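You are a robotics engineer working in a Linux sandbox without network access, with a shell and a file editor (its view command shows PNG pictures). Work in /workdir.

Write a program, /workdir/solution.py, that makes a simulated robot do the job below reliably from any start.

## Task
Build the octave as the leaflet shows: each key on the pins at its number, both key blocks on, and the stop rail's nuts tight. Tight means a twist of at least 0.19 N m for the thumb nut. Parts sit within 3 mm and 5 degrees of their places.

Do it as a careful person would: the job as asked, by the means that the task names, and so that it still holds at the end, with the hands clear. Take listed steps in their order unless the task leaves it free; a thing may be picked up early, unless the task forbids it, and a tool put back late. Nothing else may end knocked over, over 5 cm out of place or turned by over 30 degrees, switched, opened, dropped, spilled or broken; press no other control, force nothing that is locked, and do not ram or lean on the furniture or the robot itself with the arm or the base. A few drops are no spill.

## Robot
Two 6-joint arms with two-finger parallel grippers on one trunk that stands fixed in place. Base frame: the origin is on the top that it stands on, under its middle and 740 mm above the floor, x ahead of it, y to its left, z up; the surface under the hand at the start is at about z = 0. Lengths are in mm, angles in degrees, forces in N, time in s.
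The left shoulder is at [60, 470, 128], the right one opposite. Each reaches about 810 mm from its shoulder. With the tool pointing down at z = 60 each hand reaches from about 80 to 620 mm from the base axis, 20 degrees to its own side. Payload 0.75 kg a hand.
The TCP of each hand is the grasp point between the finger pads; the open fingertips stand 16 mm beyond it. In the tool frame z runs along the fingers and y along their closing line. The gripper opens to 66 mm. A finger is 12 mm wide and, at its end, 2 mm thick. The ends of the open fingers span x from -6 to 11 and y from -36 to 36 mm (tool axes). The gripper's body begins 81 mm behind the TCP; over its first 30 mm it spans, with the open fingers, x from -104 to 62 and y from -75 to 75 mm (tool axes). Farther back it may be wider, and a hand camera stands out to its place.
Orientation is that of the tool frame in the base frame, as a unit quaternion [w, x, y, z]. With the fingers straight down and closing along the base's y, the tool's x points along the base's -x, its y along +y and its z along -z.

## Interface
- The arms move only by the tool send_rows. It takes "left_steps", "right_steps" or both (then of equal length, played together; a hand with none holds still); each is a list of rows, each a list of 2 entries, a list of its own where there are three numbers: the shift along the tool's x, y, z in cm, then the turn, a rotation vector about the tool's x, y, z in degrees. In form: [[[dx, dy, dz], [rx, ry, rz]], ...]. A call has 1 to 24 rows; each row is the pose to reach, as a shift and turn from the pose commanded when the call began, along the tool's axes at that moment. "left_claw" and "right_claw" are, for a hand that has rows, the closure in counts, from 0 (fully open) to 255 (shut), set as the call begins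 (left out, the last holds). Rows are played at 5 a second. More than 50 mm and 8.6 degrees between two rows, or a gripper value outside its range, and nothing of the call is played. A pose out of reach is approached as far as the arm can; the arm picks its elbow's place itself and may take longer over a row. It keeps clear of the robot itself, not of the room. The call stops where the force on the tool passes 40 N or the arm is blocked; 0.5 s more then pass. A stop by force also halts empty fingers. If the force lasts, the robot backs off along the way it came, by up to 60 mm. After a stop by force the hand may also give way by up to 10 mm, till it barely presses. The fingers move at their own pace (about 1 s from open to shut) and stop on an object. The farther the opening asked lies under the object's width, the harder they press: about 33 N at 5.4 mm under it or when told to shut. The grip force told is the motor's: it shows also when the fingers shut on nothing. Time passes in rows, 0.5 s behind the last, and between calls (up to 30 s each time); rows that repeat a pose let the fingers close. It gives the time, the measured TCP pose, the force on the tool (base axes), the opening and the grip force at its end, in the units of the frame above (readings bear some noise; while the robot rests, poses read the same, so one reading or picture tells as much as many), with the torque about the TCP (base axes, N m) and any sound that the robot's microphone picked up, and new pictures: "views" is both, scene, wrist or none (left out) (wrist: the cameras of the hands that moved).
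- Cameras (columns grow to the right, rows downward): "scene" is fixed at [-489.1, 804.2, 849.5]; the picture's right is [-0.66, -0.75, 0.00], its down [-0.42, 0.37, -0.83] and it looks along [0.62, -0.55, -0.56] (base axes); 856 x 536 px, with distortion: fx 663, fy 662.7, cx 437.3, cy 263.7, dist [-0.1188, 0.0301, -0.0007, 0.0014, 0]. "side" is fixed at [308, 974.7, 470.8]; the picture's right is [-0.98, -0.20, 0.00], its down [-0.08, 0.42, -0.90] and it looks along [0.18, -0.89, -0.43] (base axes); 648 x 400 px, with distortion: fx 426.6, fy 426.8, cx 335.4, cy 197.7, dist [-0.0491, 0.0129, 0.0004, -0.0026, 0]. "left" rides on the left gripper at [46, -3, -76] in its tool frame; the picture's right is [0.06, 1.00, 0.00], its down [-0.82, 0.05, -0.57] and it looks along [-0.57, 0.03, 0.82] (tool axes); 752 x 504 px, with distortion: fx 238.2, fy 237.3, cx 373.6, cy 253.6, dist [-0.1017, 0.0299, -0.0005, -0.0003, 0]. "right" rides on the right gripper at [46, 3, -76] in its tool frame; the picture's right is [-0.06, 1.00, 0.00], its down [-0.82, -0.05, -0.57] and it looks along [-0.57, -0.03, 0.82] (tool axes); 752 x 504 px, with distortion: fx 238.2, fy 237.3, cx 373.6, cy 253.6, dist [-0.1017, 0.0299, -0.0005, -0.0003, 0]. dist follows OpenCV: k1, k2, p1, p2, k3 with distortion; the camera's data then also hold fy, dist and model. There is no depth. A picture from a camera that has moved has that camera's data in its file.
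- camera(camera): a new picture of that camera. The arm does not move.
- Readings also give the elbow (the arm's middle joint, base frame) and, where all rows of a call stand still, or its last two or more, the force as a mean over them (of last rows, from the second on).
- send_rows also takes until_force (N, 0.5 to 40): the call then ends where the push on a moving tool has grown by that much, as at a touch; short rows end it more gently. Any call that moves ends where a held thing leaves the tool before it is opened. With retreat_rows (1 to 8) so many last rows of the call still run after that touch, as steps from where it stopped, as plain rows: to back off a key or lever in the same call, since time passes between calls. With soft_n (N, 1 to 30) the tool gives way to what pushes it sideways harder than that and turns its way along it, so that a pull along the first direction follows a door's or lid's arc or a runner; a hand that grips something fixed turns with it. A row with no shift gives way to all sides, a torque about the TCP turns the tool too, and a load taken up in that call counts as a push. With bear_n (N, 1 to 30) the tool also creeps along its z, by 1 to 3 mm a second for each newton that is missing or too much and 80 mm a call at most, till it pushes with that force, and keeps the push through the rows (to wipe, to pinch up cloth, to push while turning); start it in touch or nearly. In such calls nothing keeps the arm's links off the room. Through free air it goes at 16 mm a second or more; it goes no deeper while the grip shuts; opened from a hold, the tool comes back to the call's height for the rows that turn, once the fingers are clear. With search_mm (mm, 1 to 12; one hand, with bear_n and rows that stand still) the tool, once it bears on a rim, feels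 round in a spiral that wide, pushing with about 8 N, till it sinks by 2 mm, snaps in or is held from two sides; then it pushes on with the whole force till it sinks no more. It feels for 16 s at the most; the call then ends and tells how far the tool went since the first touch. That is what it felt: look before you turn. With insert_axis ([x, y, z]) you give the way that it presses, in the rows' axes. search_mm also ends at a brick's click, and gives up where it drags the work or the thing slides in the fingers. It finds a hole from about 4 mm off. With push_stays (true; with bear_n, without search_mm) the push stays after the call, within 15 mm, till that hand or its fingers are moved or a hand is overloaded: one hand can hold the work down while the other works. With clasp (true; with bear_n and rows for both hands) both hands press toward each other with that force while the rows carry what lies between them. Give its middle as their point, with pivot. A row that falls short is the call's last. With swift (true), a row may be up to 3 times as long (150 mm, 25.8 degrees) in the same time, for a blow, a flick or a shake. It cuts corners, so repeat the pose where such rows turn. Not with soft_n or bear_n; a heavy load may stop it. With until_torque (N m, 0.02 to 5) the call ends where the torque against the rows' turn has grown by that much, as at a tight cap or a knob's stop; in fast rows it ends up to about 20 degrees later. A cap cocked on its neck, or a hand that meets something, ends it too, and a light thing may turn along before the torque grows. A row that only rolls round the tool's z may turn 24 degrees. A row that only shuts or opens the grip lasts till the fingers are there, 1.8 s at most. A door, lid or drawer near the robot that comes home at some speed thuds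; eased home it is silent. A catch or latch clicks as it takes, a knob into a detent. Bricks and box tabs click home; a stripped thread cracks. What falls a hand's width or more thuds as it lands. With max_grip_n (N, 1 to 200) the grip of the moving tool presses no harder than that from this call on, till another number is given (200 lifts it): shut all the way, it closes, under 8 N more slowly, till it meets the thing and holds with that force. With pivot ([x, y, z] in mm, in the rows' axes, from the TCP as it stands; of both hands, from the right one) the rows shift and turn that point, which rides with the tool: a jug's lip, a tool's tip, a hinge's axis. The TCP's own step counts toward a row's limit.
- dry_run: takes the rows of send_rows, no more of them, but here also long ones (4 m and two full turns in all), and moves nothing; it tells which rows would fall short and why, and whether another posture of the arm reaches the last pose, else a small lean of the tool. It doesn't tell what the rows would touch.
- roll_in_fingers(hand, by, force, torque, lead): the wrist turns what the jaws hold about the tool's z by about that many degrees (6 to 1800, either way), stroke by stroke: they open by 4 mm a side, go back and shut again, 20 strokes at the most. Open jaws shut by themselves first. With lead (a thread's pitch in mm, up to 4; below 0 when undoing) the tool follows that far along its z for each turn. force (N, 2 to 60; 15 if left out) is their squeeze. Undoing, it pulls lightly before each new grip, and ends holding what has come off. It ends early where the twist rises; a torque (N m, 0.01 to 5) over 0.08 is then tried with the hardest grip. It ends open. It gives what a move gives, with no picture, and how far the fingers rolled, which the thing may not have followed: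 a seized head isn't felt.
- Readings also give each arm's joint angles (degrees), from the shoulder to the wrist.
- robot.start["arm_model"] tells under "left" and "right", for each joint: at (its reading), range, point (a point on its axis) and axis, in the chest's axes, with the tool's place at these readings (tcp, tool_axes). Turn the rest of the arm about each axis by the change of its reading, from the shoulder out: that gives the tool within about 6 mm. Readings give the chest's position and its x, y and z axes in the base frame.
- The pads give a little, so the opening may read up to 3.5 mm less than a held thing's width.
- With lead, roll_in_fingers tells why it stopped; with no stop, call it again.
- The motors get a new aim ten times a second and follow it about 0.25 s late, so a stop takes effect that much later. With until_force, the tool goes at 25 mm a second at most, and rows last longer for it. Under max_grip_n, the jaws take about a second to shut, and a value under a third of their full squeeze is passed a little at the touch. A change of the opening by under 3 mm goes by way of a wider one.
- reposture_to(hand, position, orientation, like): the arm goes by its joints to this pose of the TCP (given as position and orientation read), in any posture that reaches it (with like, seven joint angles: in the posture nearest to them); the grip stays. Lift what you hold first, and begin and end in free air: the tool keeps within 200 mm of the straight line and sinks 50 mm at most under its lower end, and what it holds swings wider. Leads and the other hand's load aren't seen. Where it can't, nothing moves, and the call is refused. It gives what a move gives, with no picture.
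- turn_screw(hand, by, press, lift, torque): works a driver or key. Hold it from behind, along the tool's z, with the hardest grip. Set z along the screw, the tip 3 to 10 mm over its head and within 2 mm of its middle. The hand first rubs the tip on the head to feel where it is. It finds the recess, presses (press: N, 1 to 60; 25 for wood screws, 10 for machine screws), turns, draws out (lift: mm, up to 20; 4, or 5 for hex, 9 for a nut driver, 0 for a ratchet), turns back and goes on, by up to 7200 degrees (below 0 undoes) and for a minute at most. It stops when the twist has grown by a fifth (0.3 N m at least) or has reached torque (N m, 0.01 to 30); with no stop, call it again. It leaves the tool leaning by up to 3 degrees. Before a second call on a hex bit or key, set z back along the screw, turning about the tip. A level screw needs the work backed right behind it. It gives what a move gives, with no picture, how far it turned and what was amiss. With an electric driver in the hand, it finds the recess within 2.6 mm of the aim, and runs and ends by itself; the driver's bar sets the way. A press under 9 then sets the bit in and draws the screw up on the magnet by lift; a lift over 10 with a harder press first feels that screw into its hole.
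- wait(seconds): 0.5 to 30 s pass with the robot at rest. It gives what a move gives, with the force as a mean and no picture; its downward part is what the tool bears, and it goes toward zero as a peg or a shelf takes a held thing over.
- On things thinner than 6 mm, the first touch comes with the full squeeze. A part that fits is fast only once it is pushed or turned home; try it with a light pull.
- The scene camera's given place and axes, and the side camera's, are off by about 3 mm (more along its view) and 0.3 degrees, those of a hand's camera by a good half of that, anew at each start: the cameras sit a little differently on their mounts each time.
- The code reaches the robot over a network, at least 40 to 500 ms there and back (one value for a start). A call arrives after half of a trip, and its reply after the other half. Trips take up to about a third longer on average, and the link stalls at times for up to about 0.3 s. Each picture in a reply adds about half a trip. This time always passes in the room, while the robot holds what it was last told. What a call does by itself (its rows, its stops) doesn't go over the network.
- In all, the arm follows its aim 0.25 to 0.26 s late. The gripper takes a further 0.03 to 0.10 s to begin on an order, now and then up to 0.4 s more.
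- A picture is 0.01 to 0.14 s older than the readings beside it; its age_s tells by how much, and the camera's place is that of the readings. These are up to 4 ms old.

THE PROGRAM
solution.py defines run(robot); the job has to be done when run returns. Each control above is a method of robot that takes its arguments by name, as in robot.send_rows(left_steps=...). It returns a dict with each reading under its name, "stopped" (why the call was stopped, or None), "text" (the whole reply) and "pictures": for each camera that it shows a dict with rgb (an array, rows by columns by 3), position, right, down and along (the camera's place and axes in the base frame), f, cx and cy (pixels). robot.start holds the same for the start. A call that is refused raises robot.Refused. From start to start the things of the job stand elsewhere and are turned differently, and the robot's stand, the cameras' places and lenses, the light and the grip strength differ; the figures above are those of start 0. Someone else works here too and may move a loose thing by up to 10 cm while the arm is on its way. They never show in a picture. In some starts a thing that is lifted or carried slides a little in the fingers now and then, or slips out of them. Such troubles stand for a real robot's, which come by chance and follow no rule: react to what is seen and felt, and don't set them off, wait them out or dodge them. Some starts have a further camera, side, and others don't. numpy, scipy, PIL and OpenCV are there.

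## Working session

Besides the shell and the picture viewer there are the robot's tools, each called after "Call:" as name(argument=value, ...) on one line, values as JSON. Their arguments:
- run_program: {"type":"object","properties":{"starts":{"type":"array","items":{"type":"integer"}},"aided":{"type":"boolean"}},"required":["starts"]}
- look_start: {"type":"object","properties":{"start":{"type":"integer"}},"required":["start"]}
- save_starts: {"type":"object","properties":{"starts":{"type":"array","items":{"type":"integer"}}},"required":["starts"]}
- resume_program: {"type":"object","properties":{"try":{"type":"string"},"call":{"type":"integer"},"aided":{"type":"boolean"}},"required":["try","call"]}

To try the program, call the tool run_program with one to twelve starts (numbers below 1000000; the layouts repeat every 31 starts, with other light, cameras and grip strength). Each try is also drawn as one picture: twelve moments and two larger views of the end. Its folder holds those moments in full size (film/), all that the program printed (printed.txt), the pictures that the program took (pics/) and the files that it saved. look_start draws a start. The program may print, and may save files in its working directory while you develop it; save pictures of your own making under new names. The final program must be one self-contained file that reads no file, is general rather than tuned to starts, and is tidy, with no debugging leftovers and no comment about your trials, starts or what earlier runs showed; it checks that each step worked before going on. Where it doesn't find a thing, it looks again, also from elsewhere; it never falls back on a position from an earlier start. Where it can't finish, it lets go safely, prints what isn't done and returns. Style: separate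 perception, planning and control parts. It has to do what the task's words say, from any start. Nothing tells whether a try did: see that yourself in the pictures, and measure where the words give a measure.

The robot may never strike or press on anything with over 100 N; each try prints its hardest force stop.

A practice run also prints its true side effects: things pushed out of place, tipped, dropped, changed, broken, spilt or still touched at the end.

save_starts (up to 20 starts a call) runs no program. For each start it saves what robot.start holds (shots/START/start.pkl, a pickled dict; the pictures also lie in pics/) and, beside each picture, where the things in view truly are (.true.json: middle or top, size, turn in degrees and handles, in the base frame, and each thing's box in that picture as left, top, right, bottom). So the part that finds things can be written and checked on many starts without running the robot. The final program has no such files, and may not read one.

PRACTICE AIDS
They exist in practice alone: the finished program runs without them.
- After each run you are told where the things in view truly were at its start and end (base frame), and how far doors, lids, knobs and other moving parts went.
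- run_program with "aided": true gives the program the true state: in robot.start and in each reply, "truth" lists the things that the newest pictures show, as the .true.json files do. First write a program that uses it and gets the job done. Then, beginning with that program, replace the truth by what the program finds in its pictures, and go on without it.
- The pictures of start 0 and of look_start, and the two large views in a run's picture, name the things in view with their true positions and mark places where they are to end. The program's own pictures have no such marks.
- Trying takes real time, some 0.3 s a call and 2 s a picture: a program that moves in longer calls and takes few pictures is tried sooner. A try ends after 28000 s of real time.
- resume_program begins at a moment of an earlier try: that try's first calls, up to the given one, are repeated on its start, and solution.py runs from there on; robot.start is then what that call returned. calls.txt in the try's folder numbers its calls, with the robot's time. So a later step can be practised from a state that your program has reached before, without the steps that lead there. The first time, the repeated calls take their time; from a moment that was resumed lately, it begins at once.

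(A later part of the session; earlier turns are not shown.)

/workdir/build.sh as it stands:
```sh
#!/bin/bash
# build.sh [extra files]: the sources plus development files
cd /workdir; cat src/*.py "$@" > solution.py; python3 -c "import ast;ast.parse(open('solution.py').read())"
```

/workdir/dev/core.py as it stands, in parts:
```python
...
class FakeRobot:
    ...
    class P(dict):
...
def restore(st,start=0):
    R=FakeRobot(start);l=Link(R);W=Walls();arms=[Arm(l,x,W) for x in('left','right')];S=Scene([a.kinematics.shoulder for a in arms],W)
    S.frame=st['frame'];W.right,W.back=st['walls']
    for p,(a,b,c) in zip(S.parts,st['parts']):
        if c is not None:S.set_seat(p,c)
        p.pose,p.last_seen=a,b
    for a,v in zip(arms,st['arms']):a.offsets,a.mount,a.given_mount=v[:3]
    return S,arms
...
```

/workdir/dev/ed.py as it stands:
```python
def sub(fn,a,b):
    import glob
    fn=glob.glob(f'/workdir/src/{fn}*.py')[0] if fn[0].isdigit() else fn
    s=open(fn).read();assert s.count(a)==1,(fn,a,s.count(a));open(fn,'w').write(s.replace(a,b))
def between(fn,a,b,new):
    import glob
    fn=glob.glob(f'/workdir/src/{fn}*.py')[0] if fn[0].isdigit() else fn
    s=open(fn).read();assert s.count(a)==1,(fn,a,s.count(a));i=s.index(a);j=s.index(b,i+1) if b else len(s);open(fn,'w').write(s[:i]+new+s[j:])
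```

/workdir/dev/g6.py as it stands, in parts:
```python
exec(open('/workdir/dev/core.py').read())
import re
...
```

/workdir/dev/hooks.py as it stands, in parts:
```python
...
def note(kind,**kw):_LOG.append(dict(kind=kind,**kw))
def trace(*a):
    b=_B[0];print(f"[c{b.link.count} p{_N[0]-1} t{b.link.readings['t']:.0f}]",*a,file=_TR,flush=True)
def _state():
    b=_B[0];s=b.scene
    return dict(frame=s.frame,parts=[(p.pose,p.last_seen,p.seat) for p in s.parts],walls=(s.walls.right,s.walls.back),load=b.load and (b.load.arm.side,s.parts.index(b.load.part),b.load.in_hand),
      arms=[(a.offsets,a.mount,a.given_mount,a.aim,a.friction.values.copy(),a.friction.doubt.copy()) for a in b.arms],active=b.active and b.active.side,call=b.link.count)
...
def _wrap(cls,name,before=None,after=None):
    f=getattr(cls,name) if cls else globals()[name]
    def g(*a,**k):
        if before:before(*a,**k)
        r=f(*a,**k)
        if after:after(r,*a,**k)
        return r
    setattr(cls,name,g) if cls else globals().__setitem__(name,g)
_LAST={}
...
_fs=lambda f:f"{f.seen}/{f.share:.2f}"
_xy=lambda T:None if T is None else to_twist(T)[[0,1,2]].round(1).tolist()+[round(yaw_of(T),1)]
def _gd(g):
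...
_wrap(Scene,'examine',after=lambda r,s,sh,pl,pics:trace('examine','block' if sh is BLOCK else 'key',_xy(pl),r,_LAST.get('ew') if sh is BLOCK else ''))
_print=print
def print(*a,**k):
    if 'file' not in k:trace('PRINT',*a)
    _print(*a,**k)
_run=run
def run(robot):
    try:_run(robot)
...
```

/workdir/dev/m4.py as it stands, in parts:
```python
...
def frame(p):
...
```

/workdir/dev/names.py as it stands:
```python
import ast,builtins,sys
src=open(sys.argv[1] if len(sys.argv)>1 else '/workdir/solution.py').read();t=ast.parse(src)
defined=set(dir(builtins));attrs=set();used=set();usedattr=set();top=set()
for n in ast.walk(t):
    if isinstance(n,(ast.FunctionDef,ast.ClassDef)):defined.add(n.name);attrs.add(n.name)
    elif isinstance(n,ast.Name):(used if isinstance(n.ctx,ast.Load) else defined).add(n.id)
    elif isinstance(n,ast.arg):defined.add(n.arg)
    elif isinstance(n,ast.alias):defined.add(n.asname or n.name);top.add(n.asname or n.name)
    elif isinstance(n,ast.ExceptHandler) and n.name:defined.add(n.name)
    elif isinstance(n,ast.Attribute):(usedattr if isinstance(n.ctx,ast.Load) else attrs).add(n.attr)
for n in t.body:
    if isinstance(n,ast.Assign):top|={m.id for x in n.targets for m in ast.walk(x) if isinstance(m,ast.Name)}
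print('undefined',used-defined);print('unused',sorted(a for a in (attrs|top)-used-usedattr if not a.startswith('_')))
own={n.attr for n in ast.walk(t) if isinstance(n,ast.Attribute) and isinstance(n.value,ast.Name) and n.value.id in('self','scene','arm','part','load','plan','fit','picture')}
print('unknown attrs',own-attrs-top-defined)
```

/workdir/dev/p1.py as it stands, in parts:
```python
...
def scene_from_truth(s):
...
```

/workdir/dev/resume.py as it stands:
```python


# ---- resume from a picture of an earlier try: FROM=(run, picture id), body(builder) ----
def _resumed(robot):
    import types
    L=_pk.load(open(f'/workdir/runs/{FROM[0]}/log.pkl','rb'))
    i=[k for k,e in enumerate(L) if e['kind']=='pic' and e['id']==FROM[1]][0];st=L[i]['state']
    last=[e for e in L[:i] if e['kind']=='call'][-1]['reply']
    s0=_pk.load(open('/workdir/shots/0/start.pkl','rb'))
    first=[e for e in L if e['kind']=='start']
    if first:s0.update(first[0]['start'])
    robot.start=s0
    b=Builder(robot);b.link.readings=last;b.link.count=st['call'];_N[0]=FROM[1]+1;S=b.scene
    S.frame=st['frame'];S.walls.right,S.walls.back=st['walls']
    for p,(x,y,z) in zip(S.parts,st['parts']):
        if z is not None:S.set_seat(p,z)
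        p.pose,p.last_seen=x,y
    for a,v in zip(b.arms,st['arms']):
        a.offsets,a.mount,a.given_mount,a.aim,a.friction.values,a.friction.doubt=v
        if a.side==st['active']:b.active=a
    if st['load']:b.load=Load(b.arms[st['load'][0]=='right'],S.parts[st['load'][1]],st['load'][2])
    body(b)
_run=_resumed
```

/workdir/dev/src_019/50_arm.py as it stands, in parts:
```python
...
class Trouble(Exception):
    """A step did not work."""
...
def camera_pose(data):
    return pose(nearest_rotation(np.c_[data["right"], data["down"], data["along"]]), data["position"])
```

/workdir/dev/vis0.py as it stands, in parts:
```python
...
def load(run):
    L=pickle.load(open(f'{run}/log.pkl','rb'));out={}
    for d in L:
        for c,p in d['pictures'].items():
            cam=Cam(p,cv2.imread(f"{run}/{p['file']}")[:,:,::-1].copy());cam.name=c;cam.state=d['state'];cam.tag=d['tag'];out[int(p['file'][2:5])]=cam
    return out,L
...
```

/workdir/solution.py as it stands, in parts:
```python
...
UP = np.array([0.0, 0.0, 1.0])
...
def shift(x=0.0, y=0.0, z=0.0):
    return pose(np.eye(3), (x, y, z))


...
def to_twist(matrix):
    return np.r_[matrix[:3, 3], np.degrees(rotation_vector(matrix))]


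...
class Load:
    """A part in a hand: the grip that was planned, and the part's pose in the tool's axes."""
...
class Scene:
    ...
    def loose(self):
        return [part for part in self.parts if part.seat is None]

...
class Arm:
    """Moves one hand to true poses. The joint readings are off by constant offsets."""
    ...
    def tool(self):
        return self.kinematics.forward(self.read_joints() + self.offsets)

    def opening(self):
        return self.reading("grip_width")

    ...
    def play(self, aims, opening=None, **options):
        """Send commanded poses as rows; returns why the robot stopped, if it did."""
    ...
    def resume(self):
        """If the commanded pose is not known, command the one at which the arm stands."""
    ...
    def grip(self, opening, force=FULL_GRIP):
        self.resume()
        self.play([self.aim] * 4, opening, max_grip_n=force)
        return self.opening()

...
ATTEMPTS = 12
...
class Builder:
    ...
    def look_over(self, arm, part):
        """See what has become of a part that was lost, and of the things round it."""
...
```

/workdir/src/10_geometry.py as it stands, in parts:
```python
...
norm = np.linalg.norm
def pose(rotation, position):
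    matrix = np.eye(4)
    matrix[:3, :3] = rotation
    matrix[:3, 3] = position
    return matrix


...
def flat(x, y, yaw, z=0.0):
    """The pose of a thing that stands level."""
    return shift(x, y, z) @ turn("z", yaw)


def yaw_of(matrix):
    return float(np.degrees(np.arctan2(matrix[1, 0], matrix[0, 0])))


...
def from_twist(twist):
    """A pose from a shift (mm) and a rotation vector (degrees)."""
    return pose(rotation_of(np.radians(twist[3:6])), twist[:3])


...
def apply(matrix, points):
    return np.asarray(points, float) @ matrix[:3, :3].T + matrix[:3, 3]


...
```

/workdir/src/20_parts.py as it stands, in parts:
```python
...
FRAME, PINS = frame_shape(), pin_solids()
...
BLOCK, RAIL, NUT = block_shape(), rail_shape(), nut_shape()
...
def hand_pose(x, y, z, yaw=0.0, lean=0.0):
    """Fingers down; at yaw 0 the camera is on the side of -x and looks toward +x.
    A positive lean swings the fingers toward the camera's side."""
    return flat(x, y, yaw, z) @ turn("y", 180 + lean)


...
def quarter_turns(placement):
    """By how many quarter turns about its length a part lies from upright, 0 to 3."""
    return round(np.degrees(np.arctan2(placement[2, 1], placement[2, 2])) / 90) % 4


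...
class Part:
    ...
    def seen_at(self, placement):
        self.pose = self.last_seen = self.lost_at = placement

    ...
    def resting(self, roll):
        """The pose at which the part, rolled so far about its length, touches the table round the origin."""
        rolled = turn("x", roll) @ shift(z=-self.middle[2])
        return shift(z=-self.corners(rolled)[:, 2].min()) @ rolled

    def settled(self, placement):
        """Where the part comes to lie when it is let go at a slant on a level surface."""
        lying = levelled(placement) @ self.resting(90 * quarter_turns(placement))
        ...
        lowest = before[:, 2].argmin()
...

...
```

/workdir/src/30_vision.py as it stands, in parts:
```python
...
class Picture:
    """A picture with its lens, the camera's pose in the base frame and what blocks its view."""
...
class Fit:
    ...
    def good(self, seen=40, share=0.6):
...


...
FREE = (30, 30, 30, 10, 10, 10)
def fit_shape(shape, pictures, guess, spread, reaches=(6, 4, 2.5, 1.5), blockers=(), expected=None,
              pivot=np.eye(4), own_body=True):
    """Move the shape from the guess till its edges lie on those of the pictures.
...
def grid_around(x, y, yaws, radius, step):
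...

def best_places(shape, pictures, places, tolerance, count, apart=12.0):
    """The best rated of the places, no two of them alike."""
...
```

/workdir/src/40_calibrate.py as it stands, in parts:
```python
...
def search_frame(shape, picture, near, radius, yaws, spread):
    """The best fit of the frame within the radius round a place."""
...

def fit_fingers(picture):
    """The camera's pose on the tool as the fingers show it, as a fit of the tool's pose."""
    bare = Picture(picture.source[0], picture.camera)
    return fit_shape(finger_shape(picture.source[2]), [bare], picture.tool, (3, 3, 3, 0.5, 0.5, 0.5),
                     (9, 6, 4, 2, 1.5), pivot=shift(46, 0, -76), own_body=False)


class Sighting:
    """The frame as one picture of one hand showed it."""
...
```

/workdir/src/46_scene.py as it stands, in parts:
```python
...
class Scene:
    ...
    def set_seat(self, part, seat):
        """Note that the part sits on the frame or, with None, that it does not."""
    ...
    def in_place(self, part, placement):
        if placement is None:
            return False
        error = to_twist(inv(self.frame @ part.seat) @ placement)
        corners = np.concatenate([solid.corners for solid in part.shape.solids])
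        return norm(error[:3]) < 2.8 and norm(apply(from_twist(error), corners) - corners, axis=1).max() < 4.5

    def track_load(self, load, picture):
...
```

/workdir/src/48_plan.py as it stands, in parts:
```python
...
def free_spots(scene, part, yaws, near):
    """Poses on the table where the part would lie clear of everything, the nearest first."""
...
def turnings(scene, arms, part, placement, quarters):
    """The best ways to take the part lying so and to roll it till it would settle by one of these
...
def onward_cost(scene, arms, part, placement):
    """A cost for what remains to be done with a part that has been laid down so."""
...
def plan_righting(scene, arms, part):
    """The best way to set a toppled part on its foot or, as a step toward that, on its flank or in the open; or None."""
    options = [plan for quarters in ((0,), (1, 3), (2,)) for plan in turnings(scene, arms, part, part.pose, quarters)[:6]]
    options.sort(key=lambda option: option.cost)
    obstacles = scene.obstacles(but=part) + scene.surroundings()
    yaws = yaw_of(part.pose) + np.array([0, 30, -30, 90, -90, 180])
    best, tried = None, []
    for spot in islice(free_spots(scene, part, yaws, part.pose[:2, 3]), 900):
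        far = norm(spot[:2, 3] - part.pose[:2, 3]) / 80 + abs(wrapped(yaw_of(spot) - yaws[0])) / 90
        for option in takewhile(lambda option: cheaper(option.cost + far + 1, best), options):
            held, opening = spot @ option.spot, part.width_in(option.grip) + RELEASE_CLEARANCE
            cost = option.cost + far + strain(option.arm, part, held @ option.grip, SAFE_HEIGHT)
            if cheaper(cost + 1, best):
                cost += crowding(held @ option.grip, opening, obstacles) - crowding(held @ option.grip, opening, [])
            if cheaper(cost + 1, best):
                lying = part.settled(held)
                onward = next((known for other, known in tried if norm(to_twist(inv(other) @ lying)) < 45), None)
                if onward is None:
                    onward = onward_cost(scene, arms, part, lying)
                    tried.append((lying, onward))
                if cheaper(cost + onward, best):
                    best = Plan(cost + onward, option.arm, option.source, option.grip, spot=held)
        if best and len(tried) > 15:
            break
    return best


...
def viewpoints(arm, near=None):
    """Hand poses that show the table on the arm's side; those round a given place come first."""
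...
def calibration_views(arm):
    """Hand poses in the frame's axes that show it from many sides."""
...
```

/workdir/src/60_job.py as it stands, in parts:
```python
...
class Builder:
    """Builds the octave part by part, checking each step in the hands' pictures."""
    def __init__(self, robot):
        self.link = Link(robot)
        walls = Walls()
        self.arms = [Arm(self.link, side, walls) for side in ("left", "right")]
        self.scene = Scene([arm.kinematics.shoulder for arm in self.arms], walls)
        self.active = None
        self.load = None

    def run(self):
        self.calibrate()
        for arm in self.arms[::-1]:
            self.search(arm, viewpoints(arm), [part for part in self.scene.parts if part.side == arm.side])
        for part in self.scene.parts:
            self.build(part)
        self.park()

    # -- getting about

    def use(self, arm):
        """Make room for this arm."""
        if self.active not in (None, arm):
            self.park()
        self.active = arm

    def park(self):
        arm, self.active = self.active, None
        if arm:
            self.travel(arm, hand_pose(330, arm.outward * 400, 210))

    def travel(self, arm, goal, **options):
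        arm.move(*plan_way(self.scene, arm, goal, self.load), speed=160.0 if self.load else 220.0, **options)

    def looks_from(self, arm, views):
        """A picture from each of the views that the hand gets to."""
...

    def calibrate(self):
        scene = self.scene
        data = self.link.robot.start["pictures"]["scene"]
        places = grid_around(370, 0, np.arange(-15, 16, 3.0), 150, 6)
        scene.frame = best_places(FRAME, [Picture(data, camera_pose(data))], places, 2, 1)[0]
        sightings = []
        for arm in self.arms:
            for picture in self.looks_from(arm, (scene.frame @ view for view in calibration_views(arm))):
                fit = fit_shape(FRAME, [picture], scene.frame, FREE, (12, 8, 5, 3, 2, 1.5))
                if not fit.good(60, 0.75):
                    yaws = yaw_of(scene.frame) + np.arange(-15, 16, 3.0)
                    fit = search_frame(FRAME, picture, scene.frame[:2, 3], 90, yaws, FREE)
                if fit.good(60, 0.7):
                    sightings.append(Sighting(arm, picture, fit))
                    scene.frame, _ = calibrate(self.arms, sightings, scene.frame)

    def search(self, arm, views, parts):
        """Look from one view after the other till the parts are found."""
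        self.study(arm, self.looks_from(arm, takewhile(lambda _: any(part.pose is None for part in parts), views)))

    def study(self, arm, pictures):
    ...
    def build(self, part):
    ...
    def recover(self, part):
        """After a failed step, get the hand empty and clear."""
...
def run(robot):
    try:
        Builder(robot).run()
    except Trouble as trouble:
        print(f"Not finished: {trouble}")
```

```bash
cd /workdir; python3 - <<'E'
exec(open('dev/ed.py').read())
sub('60','''        self.load = None

    def run(self):
        self.calibrate()
        for arm in self.arms[::-1]:
            self.search(arm, viewpoints(arm), [part for part in self.scene.parts if part.side == arm.side])
        for part in self.scene.parts:
            self.build(part)
        self.park()
''','''        self.load = None
        self.undone = list(self.scene.parts)

    def run(self):
        self.calibrate()
        for arm in self.arms[::-1]:
            self.search(arm, viewpoints(arm), [part for part in self.scene.parts if part.side == arm.side])
        while self.undone:
            self.build(self.undone[0])
            del self.undone[0]

    def finish(self):
        """Put down what is held, move the hands clear and tell what is left to do."""
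        if self.load:
            self.recover(self.load.part)
        self.park()
        print("Not done: " + ", ".join(part.name for part in self.undone) if self.undone else "The octave is built.")
''')
sub('60','''        arm, self.active = self.active, None
        if arm:
            self.travel(arm, hand_pose(330, arm.outward * 400, 210))
''','''        arm, self.active = self.active, None
        for _ in range(3 if arm else 0):
            try:
                return self.travel(arm, hand_pose(330, arm.outward * 400, 210))
            except Trouble as trouble:
                print(f"On the way aside, {trouble}")
''')
between('60','    def calibrate(self):','    def search(','''    def calibrate(self):
        """Find the frame, and the arms' errors from how their pictures of it have to agree."""
        data = self.link.robot.start["pictures"]["scene"]
        for _ in range(3):
            self.scene.frame = frame_from_afar(Picture(data, camera_pose(data)))
            sightings, misfits = [], []
            for arm in self.arms:
                for picture in self.looks_from(arm, (self.scene.frame @ view for view in calibration_views(arm))):
                    fit = frame_from_above(picture, self.scene.frame)
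                    if fit.good(60, 0.7):
                        sightings.append(Sighting(arm, picture, fit))
                        self.scene.frame, misfits = calibrate(self.arms, sightings, self.scene.frame)
            agreeing = [sighting.arm for sighting, misfit in zip(sightings, misfits) if misfit < 2]
            if all(agreeing.count(arm) >= 4 for arm in self.arms):
                return
            self.park()
            data = self.link.picture("scene")
        raise Trouble("the frame was not found")

''')
sub('40','''def fit_fingers(''','''def frame_from_afar(picture):
    """Roughly where the frame lies on the table before the robot."""
    return best_places(FRAME, [picture], grid_around(370, 0, np.arange(-15, 16, 3.0), 150, 6), 2, 1)[0]


def frame_from_above(picture, guess):
    """The fit of the bare frame in a picture whose camera's pose is only roughly known."""
    fit = fit_shape(FRAME, [picture], guess, FREE, (12, 8, 5, 3, 2, 1.5))
    if fit.good(60, 0.75):
        return fit
    return search_frame(FRAME, picture, guess[:2, 3], 90, yaw_of(guess) + np.arange(-15, 16, 3.0), FREE)


def fit_fingers(''')
sub('60','''    try:
        Builder(robot).run()
    except Trouble as trouble:
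        print(f"Not finished: {trouble}")''','''    builder = Builder(robot)
    try:
        builder.run()
    except Exception as trouble:
        print(f"Stopped: {trouble}")
    builder.finish()''')
sub('46','''        return norm(error[:3]) < 2.8 and norm(apply(from_twist(error), corners) - corners, axis=1).max() < 4.5
''','''        middle, corner = (6.0, 9.0) if part.shape is RAIL else (2.8, 4.5)  # the nuts draw the rail down
        return norm(error[:3]) < middle and norm(apply(from_twist(error), corners) - corners, axis=1).max() < corner
''')
s=open('src/10_geometry.py').read()
open('src/10_geometry.py','w').write('''"""Builds a keyboard octave: twelve keys, two key blocks, the stop rail and its two thumb nuts.

Perception fits edge models of the frame and the parts to the hands' pictures, and reads the keys' numbers.
Planning picks arms, grips and ways, and spots to set a part down where it has to be handed over or stood up.
Control corrects the soft joints by what the pictures show, and checks every step before the next.
"""
'''+s)
E
cat dev/ed.py; grep -n "^def between" -A6 dev/ed.py; sed -n 1,16p src/10_geometry.py; sed -n '/def calibrate/,/def study/p' src/60_job.py; cat /tmp/k.txt | cut -c1-300
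```

```text
def sub(fn,a,b):
    import glob
    fn=glob.glob(f'/workdir/src/{fn}*.py')[0] if fn[0].isdigit() else fn
    s=open(fn).read();assert s.count(a)==1,(fn,a,s.count(a));open(fn,'w').write(s.replace(a,b))
def between(fn,a,b,new):
    import glob
    fn=glob.glob(f'/workdir/src/{fn}*.py')[0] if fn[0].isdigit() else fn
    s=open(fn).read();assert s.count(a)==1,(fn,a,s.count(a));i=s.index(a);j=s.index(b,i+1) if b else len(s);open(fn,'w').write(s[:i]+new+s[j:])
5:def between(fn,a,b,new):
6-    import glob
7-    fn=glob.glob(f'/workdir/src/{fn}*.py')[0] if fn[0].isdigit() else fn
8-    s=open(fn).read();assert s.count(a)==1,(fn,a,s.count(a));i=s.index(a);j=s.index(b,i+1) if b else len(s);open(fn,'w').write(s[:i]+new+s[j:])
"""Builds a keyboard octave: twelve keys, two key blocks, the stop rail and its two thumb nuts.

Perception fits edge models of the frame and the parts to the hands' pictures, and reads the keys' numbers.
Planning picks arms, grips and ways, and spots to set a part down where it has to be handed over or stood up.
Control corrects the soft joints by what the pictures show, and checks every step before the next.
"""
from copy import copy
from functools import lru_cache, partial
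from itertools import chain, combinations, islice, product, takewhile

import numpy as np
import cv2
from scipy.optimize import least_squares
from scipy.spatial import ConvexHull
from scipy.spatial.transform import Rotation

    def calibrate(self):
        """Find the frame, and the arms' errors from how their pictures of it have to agree."""
        data = self.link.robot.start["pictures"]["scene"]
        for _ in range(3):
            self.scene.frame = frame_from_afar(Picture(data, camera_pose(data)))
            sightings, misfits = [], []
            for arm in self.arms:
                for picture in self.looks_from(arm, (self.scene.frame @ view for view in calibration_views(arm))):
                    fit = frame_from_above(picture, self.scene.frame)
                    if fit.good(60, 0.7):
                        sightings.append(Sighting(arm, picture, fit))
                        self.scene.frame, misfits = calibrate(self.arms, sightings, self.scene.frame)
            agreeing = [sighting.arm for sighting, misfit in zip(sightings, misfits) if misfit < 2]
            if all(agreeing.count(arm) >= 4 for arm in self.arms):
                return
            self.park()
            data = self.link.picture("scene")
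        raise Trouble("the frame was not found")

    def search(self, arm, views, parts):
        """Look from one view after the other till the parts are found."""
        self.study(arm, self.looks_from(arm, takewhile(lambda _: any(part.pose is None for part in parts), views)))

    def study(self, arm, pictures):
0 left thumb nut q 2 [ 687. -572.] gap 50 FAIL r c18.9 w26 pick30 ->[ 660. -540.] roll180 put30 (10s) | r c17.8 w26 pick36 ->[ 660. -540.] roll180 put36 (8s) | r c17.8 w26 pick36 ->[ 660. -540.] roll180 put36 (7s) | r c17.8 w26 pick36 ->[ 660. -540.] roll180 put36 (8s) | r c17.8 w26 pick36 ->[ 660. 
```

```bash
cd /workdir/dev; pkill -f p7.py; cat > p8.py <<'E'
from p1 import *
S,arms=scene_from_truth(0);p=S.parts[16]
for q in S.parts[:16]:S.set_seat(q,q.seats[0])
print([ (q.name,None if q.pose is None else q.pose[:2,3]) for q in S.parts[15:]],S.walls.right,S.walls.back)
for xy in ((687,-572),(660,-540),(560,-450),(400,-300)):
  p.seen_at(flat(*xy,0)@p.resting(180))
  for qs in ((0,),(1,3),(2,)):
    o=turnings(S,arms,p,p.pose,qs)
    print(xy,qs,[(x.arm.side[0],round(float(x.cost),1),(x.source@x.grip)[:3,2].round(1).tolist(),(x.spot@x.grip)[:3,2].round(1).tolist()) for x in o[:3]])
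  o=turnings(S,arms,p,p.pose,(1,3))
  if o:
    l=p.settled(flat(*xy,0)@o[0].spot);print(quarter_turns(l),l.round(1),onward_cost(S,arms,p,l))
E
timeout 200 python3 p8.py
```

```text
[('right thumb nut', None), ('left thumb nut', array([ 640., -480.]))] -645 795
(687, -572) (0,) []
(687, -572) (1, 3) [('r', 4.8, [0.3, -0.5, -0.8], [-0.0, -0.7, -0.7]), ('r', 4.8, [0.3, -0.5, -0.8], [-0.0, 0.7, -0.7]), ('r', 5.9, [0.3, -0.6, -0.7], [0.0, 0.6, -0.8])]
(687, -572) (2,) [('r', 5.0, [0.3, -0.5, -0.8], [-0.0, -0.6, -0.8]), ('r', 5.0, [0.3, -0.5, -0.8], [-0.0, 0.6, -0.8]), ('r', 5.2, [0.3, -0.4, -0.9], [-0.0, -0.5, -0.9])]
1 [[   1.     0.     0.   687. ]
 [   0.     0.    -1.  -562.7]
 [   0.     1.     0.    12.4]
 [   0.     0.     0.     1. ]] 280.05109754983556
(660, -540) (0,) []
(660, -540) (1, 3) [('r', 4.8, [0.6, -0.0, -0.8], [-0.0, -0.7, -0.7]), ('r', 4.8, [0.5, -0.3, -0.8], [-0.0, -0.7, -0.7]), ('r', 4.8, [0.6, -0.0, -0.8], [-0.0, 0.7, -0.7])]
(660, -540) (2,) [('r', 5.0, [0.6, -0.0, -0.8], [0.0, 0.6, -0.8]), ('r', 5.0, [0.5, -0.3, -0.8], [0.0, 0.6, -0.8]), ('r', 5.0, [0.3, -0.5, -0.8], [0.0, 0.6, -0.8])]
1 [[   1.     0.     0.   660. ]
 [   0.     0.    -1.  -530.7]
 [   0.     1.     0.    12.4]
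 [   0.     0.     0.     1. ]] 158.69008855683103
(560, -450) (0,) []
(560, -450) (1, 3) [('r', 4.8, [0.5, 0.3, -0.8], [-0.0, -0.7, -0.7]), ('r', 4.8, [0.5, -0.3, -0.8], [-0.0, -0.7, -0.7]), ('r', 4.8, [0.5, 0.3, -0.8], [-0.0, 0.7, -0.7])]
(560, -450) (2,) [('r', 5.0, [0.5, 0.3, -0.8], [0.0, 0.6, -0.8]), ('r', 5.0, [0.5, -0.3, -0.8], [0.0, 0.6, -0.8]), ('r', 5.0, [0.5, 0.3, -0.8], [-0.0, -0.6, -0.8])]
1 [[   1.     0.     0.   560. ]
 [   0.     0.    -1.  -440.7]
 [   0.     1.     0.    12.4]
 [   0.     0.     0.     1. ]] 3.732977348453453
(400, -300) (0,) []
(400, -300) (1, 3) [('r', 4.8, [-0.0, 0.6, -0.8], [-0.0, -0.7, -0.7]), ('r', 4.8, [0.3, 0.5, -0.8], [-0.0, -0.7, -0.7]), ('r', 4.8, [0.6, -0.0, -0.8], [-0.0, -0.7, -0.7])]
(400, -300) (2,) [('r', 5.0, [0.0, 0.6, -0.8], [0.0, 0.6, -0.8]), ('r', 5.0, [0.3, 0.5, -0.8], [0.0, 0.6, -0.8]), ('r', 5.0, [0.6, -0.0, -0.8], [0.0, 0.6, -0.8])]
1 [[   1.     0.     0.   400. ]
 [   0.     0.    -1.  -290.7]
 [   0.     1.     0.    12.4]
 [   0.     0.     0.     1. ]] 0.7881670078788348
```

```bash
cd /workdir; python3 - <<'E'
exec(open('dev/ed.py').read())
sub('48','''    best, tried = None, []
    for spot in islice(free_spots(scene, part, yaws, part.pose[:2, 3]), 900):
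        far = norm(spot[:2, 3] - part.pose[:2, 3]) / 80 +''','''    near = np.clip(part.pose[:2, 3], (280, -420), (540, 420))
    best, tried = None, []
    for spot in islice(free_spots(scene, part, yaws, near), 900):
        far = norm(spot[:2, 3] - near) / 80 +''')
E
cd dev; (timeout 200 python3 p7.py n 0 1 4 7 9 > /tmp/k.txt 2>&1 &  timeout 200 python3 p7.py b 1 5 8 12 > /tmp/k2.txt 2>&1; wait); cut -c1-420 /tmp/k.txt /tmp/k2.txt
```

```text
0 left thumb nut q 2 [ 687. -572.] gap 50  r c6.3 w26 pick36 ->[ 506. -414.] roll100 put44 (5s) | r c2.9 w26 pick36 ->[ 511. -421.] roll-12 put42 (5s) | r c2.2 w26 pick0 ->[284.  44.] roll0 put0 (4s) | l c0.6 w26 pick0 SEAT
1 left thumb nut q 2 [ 643. -508.] gap 50  r c6.0 w26 pick36 ->[ 536. -414.] roll100 put44 (3s) | r c2.9 w26 pick36 ->[ 539. -419.] roll12 put42 (3s) | r c3.1 w26 pick10 ->[299.  72.] roll0 put10 (3s) | l c0.6 w26 pick0 SEAT
4 left thumb nut q 2 [ 504. -216.] gap 40 FAIL r c18.1 w26 pick36 ->[ 480. -210.] roll180 put36 (16s) | r c17.8 w26 pick36 ->[ 480. -210.] roll180 put36 (15s) | r c17.8 w26 pick36 ->[ 480. -210.] roll180 put36 (18s) | r c17.8 w26 pick36 ->[ 480. -210.] roll180 put36 (13s) | r c17.8 w26 pick36 ->[ 480. -210.] roll180 put36 (17s)
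1 right key block q 2 [ 285. -587.] gap 8  r c35.4 w39 pick35 ->[ 278. -404.] roll-130 put58 (5s) | r c1.2 w48 pick0 ->[ 306. -379.] roll-31 put59 (1s) | r c0.4 w40 pick0 SEAT
5 right key block q 3 [ 352. -413.] gap 46  r c2.2 w48 pick0 ->[ 356. -408.] roll-31 put59 (1s) | r c1.6 w40 pick0 SEAT
8 left key block q 2 [367. 388.] gap 43  l c6.2 w39 pick0 ->[346. 406.] roll-120 put60 (2s) | l c1.1 w48 pick0 ->[322. 429.] roll-31 put59 (1s) | l c0.4 w40 pick0 SEAT
12 left key block q 2 [368. 572.] gap 50  l c6.8 w39 pick0 ->[363. 339.] roll-120 put60 (1s) | l c1.2 w48 pick0 ->[362. 318.] roll-31 put59 (1s) | l c0.4 w40 pick0 SEAT
```

```bash
cd /workdir; python3 - <<'E'
exec(open('dev/ed.py').read())
sub('48','''    near = np.clip(part.pose[:2, 3], (280, -420), (540, 420))
''','''    near = np.clip(np.abs(part.pose[:2, 3]), (280, 330), (520, 420)) * (1, np.sign(part.pose[1, 3]))
''')
sub('48','''        if best and len(tried) > 15:
''','''        if best and len(tried) > (15 if best.cost < options[0].cost + 8 else 60):
''')
E
cd dev; (timeout 280 python3 p7.py n 4 7 9 13 20 22 25 > /tmp/k.txt 2>&1 &  timeout 280 python3 p7.py k 1 2 3 5 8 12 17 21 > /tmp/k2.txt 2>&1; wait); cut -c1-330 /tmp/k.txt /tmp/k2.txt
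```

```text
4 left thumb nut q 2 [ 504. -216.] gap 40  r c6.0 w26 pick36 ->[ 506. -324.] roll100 put44 (5s) | r c5.4 w26 pick36 ->[ 484. -366.] roll-90 put36 (9s) | r c3.0 w26 pick42 ->[ 481. -361.] roll-12 put36 (2s) | r c2.3 w26 pick10 ->[240. 120.] roll0 put10 (1s) | l c0.0 w26 pick0 SEAT
7 left thumb nut q 2 [ 505. -217.] gap 27  r c6.1 w26 pick36 ->[ 481. -353.] roll100 put44 (4s) | r c2.9 w26 pick36 ->[ 480. -359.] roll12 put42 (3s) | r c2.7 w26 pick20 ->[210. 150.] roll0 put20 (3s) | l c0.0 w26 pick0 SEAT
9 left thumb nut q 2 [ 591. -353.] gap 24  r c6.0 w26 pick36 ->[ 508. -354.] roll100 put44 (2s) | r c3.1 w26 pick36 ->[ 479. -359.] roll12 put42 (3s) | r c2.3 w26 pick10 ->[240. 120.] roll0 put10 (1s) | l c0.0 w26 pick0 SEAT
13 left thumb nut q 2 [ 542. -299.] gap 10  r c7.0 w26 pick36 ->[ 484. -366.] roll-100 put44 (12s) | r c3.2 w26 pick42 ->[ 481. -391.] roll-12 put36 (3s) | r c2.3 w26 pick10 ->[240. 120.] roll0 put10 (3s) | l c0.0 w26 pick0 SEAT
20 right thumb nut q 2 [ 438. -488.] gap 50  r c7.1 w26 pick36 ->[ 413. -420.] roll100 put44 (14s) | r c1.9 w26 pick36 ->[ 419. -420.] roll12 put42 (2s) | r c0.0 w26 pick0 SEAT
22 left thumb nut q 2 [ 664. -527.] gap 50  r c6.1 w26 pick36 ->[ 508. -413.] roll100 put44 (3s) | r c3.0 w26 pick42 ->[ 510. -419.] roll12 put36 (2s) | r c2.3 w26 pick10 ->[240. 120.] roll0 put10 (2s) | l c0.0 w26 pick0 SEAT
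25 left thumb nut q 2 [ 614. -483.] gap 50  r c6.1 w26 pick36 ->[ 506. -415.] roll100 put44 (3s) | r c2.9 w26 pick36 ->[ 509. -419.] roll12 put42 (3s) | r c2.2 w26 pick10 ->[240. 120.] roll0 put10 (2s) | l c0.0 w26 pick0 SEAT
1 key 6 q 2 [381. 148.] gap 39  l c7.1 w13 pick0 ->[396. 312.] roll130 put50 (4s) | l c1.9 w40 pick38 ->[391. 302.] roll8 put44 (3s) | l c8.8 w13 pick5 SEAT
2 key 11 q 1 [ 408. -233.] gap 1  r c1.6 w40 pick38 ->[ 420. -325.] roll16 put36 (2s) | r c1.1 w13 pick8 SEAT
3 key 10 q 3 [ 372. -224.] gap 1  r c12.7 w24 pick0 ->[ 331. -348.] roll-90 put0 (2s) | r c4.2 w40 pick38 ->[ 210. -305.] roll-16 put36 (3s) | r c1.1 w13 pick8 SEAT
5 key 9 q 3 [ 394. -310.] gap 6  r c7.7 w24 pick0 ->[ 390. -378.] roll-90 put0 (2s) | r c3.6 w40 pick20 ->[ 450. -365.] roll-16 put54 (2s) | r c1.1 w13 pick8 SEAT
8 key 9 q 2 [ 390. -385.] gap 24  r c8.5 w13 pick0 ->[ 450. -404.] roll-130 put50 (3s) | r c1.9 w40 pick32 ->[ 450. -395.] roll-16 put42 (1s) | r c1.1 w13 pick8 SEAT
12 key 8 q 2 [ 348. -310.] gap 2  r c21.3 w13 pick0 ->[179. 256.] roll-130 put50 (5s) | l c3.0 w40 pick32 ->[272. 326.] roll-16 put42 (1s) | l c1.1 w13 pick8 SEAT
17 key 9 q 3 [ 475. -349.] gap 9  r c16.0 w31 pick20 ->[ 594. -558.] roll-90 put20 (2s) | r c2.8 w40 pick26 ->[ 568. -395.] roll-16 put48 (3s) | r c2.3 w40 pick20 ->[ 270. -300.] roll0 put20 (2s) | r c1.1 w13 pick8 SEAT
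21 key 4 q 1 [376. 190.] gap 10  l c9.5 w24 pick0 ->[390. 348.] roll90 put0 (2s) | l c2.6 w40 pick26 ->[450. 305.] roll16 put48 (2s) | l c1.7 w13 pick15 SEAT
```

```bash
cd /workdir; python3 - <<'E'
exec(open('dev/ed.py').read())
H='/workdir/dev/hooks.py'
sub(H,"parts=[(p.pose,p.last_seen,p.seat) for p in s.parts]","parts=[(p.pose,p.last_seen,p.seat) for p in s.parts],lost=[p.lost_at for p in s.parts],undone=len(b.undone)")
sub(H,"s.parts.index(b.load.part),b.load.in_hand)","s.parts.index(b.load.part),b.load.in_hand,b.load.grip)")
sub(H,"_xy=lambda T:None if T is None else to_twist(T)[[0,1,2]].round(1).tolist()+[round(yaw_of(T),1)]",
"_rp=lambda T:[] if T[2,2]>0.999 else [f'r{np.degrees(np.arctan2(T[2,1],T[2,2])):.0f}p{np.degrees(np.arcsin(-T[2,0])):.0f}']\n_xy=lambda T:None if T is None else T[:3,3].round(1).tolist()+[round(float(yaw_of(T)),1)]+_rp(T)")
sub(H,"_print=print\n","""def _near(where,n=2):
    T=_B[0].link.truth or []
    return [(t['name'][-9:],t['centre'],t.get('tilt'),t['yaw']) for t in sorted(T,key=lambda t:norm(np.array(t['centre'][:2])-where[:2,3]))[:n]]
_wrap(Scene,'find_fallen',after=lambda r,s,part,pics:trace('FALLEN',part.name,len(pics),_xy(part.pose),'lost',_xy(part.lost_at),_near(part.lost_at@shift(*part.middle))))
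_wrap(Scene,'review',before=lambda s,p:_LAST.__setitem__('kn',[(q,q.pose) for q in s.loose() if q.pose is not None]),after=lambda r,s,p:trace('review',[(q.name,_xy(q.pose)) for q,T in _LAST['kn'] if q.pose is None or norm(q.pose[:3,3]-T[:3,3])>3]))
_wrap(Builder,'look_over',before=lambda b,a,part:trace('look_over',a.side,part.name,_xy(part.lost_at)))
_wrap(Builder,'put_down',before=lambda b,spot:trace('put_down',_xy(spot),b.load.arm.opening()))
_wrap(Builder,'grasp',after=lambda r,b,a,p,g:trace('grasped',a.opening(),b.load.width))
_print=print
""")
sub(H,"    if 'file' not in k:trace('PRINT',*a)\n","    if 'file' not in k:\n        trace('PRINT',*a);import sys;e=sys.exc_info()[1]\n        if e is not None and not isinstance(e,Trouble):trace(_tb.format_exc())\n")
R='/workdir/dev/resume.py'
sub(R,"    if st['load']:b.load=Load(b.arms[st['load'][0]=='right'],S.parts[st['load'][1]],st['load'][2])\n","    for p,x in zip(S.parts,st['lost']):p.lost_at=x\n    b.undone=S.parts[-st['undone']:]\n    if st['load']:b.load=Load(b.arms[st['load'][0]=='right'],S.parts[st['load'][1]],st['load'][3],st['load'][2])\n")
sub('/workdir/dev/core.py',"    for a,v in zip(arms,st['arms']):a.offsets","    for p,x in zip(S.parts,st.get('lost',[])):p.lost_at=x\n    for a,v in zip(arms,st['arms']):a.offsets")
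E
cat > dev/inject.py <<'E'


# ---- experiment: injected drops; carries on after failures ----
import os as _os,re as _re
_START=int(_re.search(r'start(\d+)',_os.getcwd())[1]);_RNG=np.random.default_rng(_START+SEED)
_ARMED=[None];ATTEMPTS=8
class _Over(BaseException):pass
_take=Builder.take_up
def _tu(self):
    _take(self)
    if self.load.part in _TODROP:_TODROP.remove(self.load.part);_ARMED[0]=int(_RNG.integers(3,15))
Builder.take_up=_tu
_send=Arm._send
def _s(self,twists,options):
    b=_B[0]
    if self.link.readings['t']>LIMIT and not b.load:raise _Over
    if _ARMED[0] is None or not b.load:return _send(self,twists,options)
    k=min(_ARMED[0],len(twists)-6);_ARMED[0]=None
    if k<2:return _send(self,twists,options)
    aims=[self.aim@from_twist(t) for t in twists]
    st=_send(self,twists[:k],options)
    if st:return st
    where=self.tool()@b.load.in_hand
    st=self.play(aims[k:k+2],b.load.width+5)
    if not st:self.grip(0)
    note('drop',part=b.scene.parts.index(b.load.part),where=where,pic=_N[0]);trace('INJECT',b.load.part.name,_xy(where),self.opening())
    return 'injected drop'
Arm._send=_s
_TODROP=[]
def _run4(self):
    S=self.scene;P=S.parts
    if _START in KEYMODE:_TODROP.extend(P[i] for i in [*_RNG.choice(6,3,replace=False),*(6+_RNG.choice(6,4,replace=False)),12,13])
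    else:_TODROP.extend([P[_RNG.integers(12,14)],*P[14:]]);Builder.tighten=lambda s,n:s.active.grip(40)
    try:
        self.calibrate()
        for arm in self.arms[::-1]:
            self.search(arm, viewpoints(arm), [part for part in P if part.side == arm.side])
        for part in P:
            try:self.build(part);self.undone.remove(part)
            except Exception as t:
                print('GAVE UP',t)
                if self.load:return
    except _Over:trace('TIME')
    Arm._send=_send
Builder.run=_run4
_loc=Builder.locate
def _locate(self,part):
    on_left = part.side == "left" if part.lost_at is None else part.lost_at[1, 3] > self.scene.frame[1, 3]
    arm=self.arms[0 if on_left else 1]
    if part.lost_at is None:return _loc(self,part)
    if part.pose is None:self.look_over(arm,part)
    self.search(arm,viewpoints(arm,part.lost_at)[:5],[part])
    if part.pose is None:self.look_over(arm,part)
    if part.pose is None:raise Trouble('not found')
Builder.locate=_locate
E
echo "
SEED=0;LIMIT=1800;KEYMODE=(111,112,113,118,43,7,25)" > /tmp/cfg.py; ./build.sh dev/hooks.py /tmp/cfg.py dev/inject.py; python3 dev/names.py; cat src/45_fallen.py | head -3; python3 - <<'E'
import os
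os.makedirs('/tmp/start5',exist_ok=True);os.chdir('/tmp/start5')
exec(open('/workdir/solution.py').read())
print('ok',file=__import__('sys').stdout)
E
```

```text
undefined set()
unused []
unknown attrs set()
# ----------------------------------------------------------------------------
# Perception: parts that have fallen, and may lie on their side or on top of other things
# ----------------------------------------------------------------------------
ok
```

```bash
cd /workdir; python3 - <<'E'
exec(open('dev/ed.py').read())
I='/workdir/dev/inject.py'
between(I,"    if _START in KEYMODE","    try:\n        self.calibrate","    todo,drops=CASES[_START];_TODROP.extend(P[i] for i in drops)\n    if not TIGHTEN:Builder.tighten=lambda s,n:s.active.grip(40)\n")
sub(I,"        for part in P:\n","        for part in [P[i] for i in todo]:\n")
E
cat > /tmp/cfg.py <<'E'

SEED=0;LIMIT=800;TIGHTEN=False
CASES={s:(l,l) for s,l in {111:[0,1,2,3,4],112:[6,7,8,9,10],113:[9,10,11,6,7],118:[3,4,5,0,1],43:[10,11,8,9,7],7:[5,4,3,2,1],25:[7,1,8,2,9],116:[15,16,14],42:[16,15,14],110:[12,13,14],119:[13,12,14],114:[14,12,15]}.items()}
E
./build.sh dev/hooks.py /tmp/cfg.py dev/inject.py; cp -r src dev/src_020
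```

```text
(no output)
```

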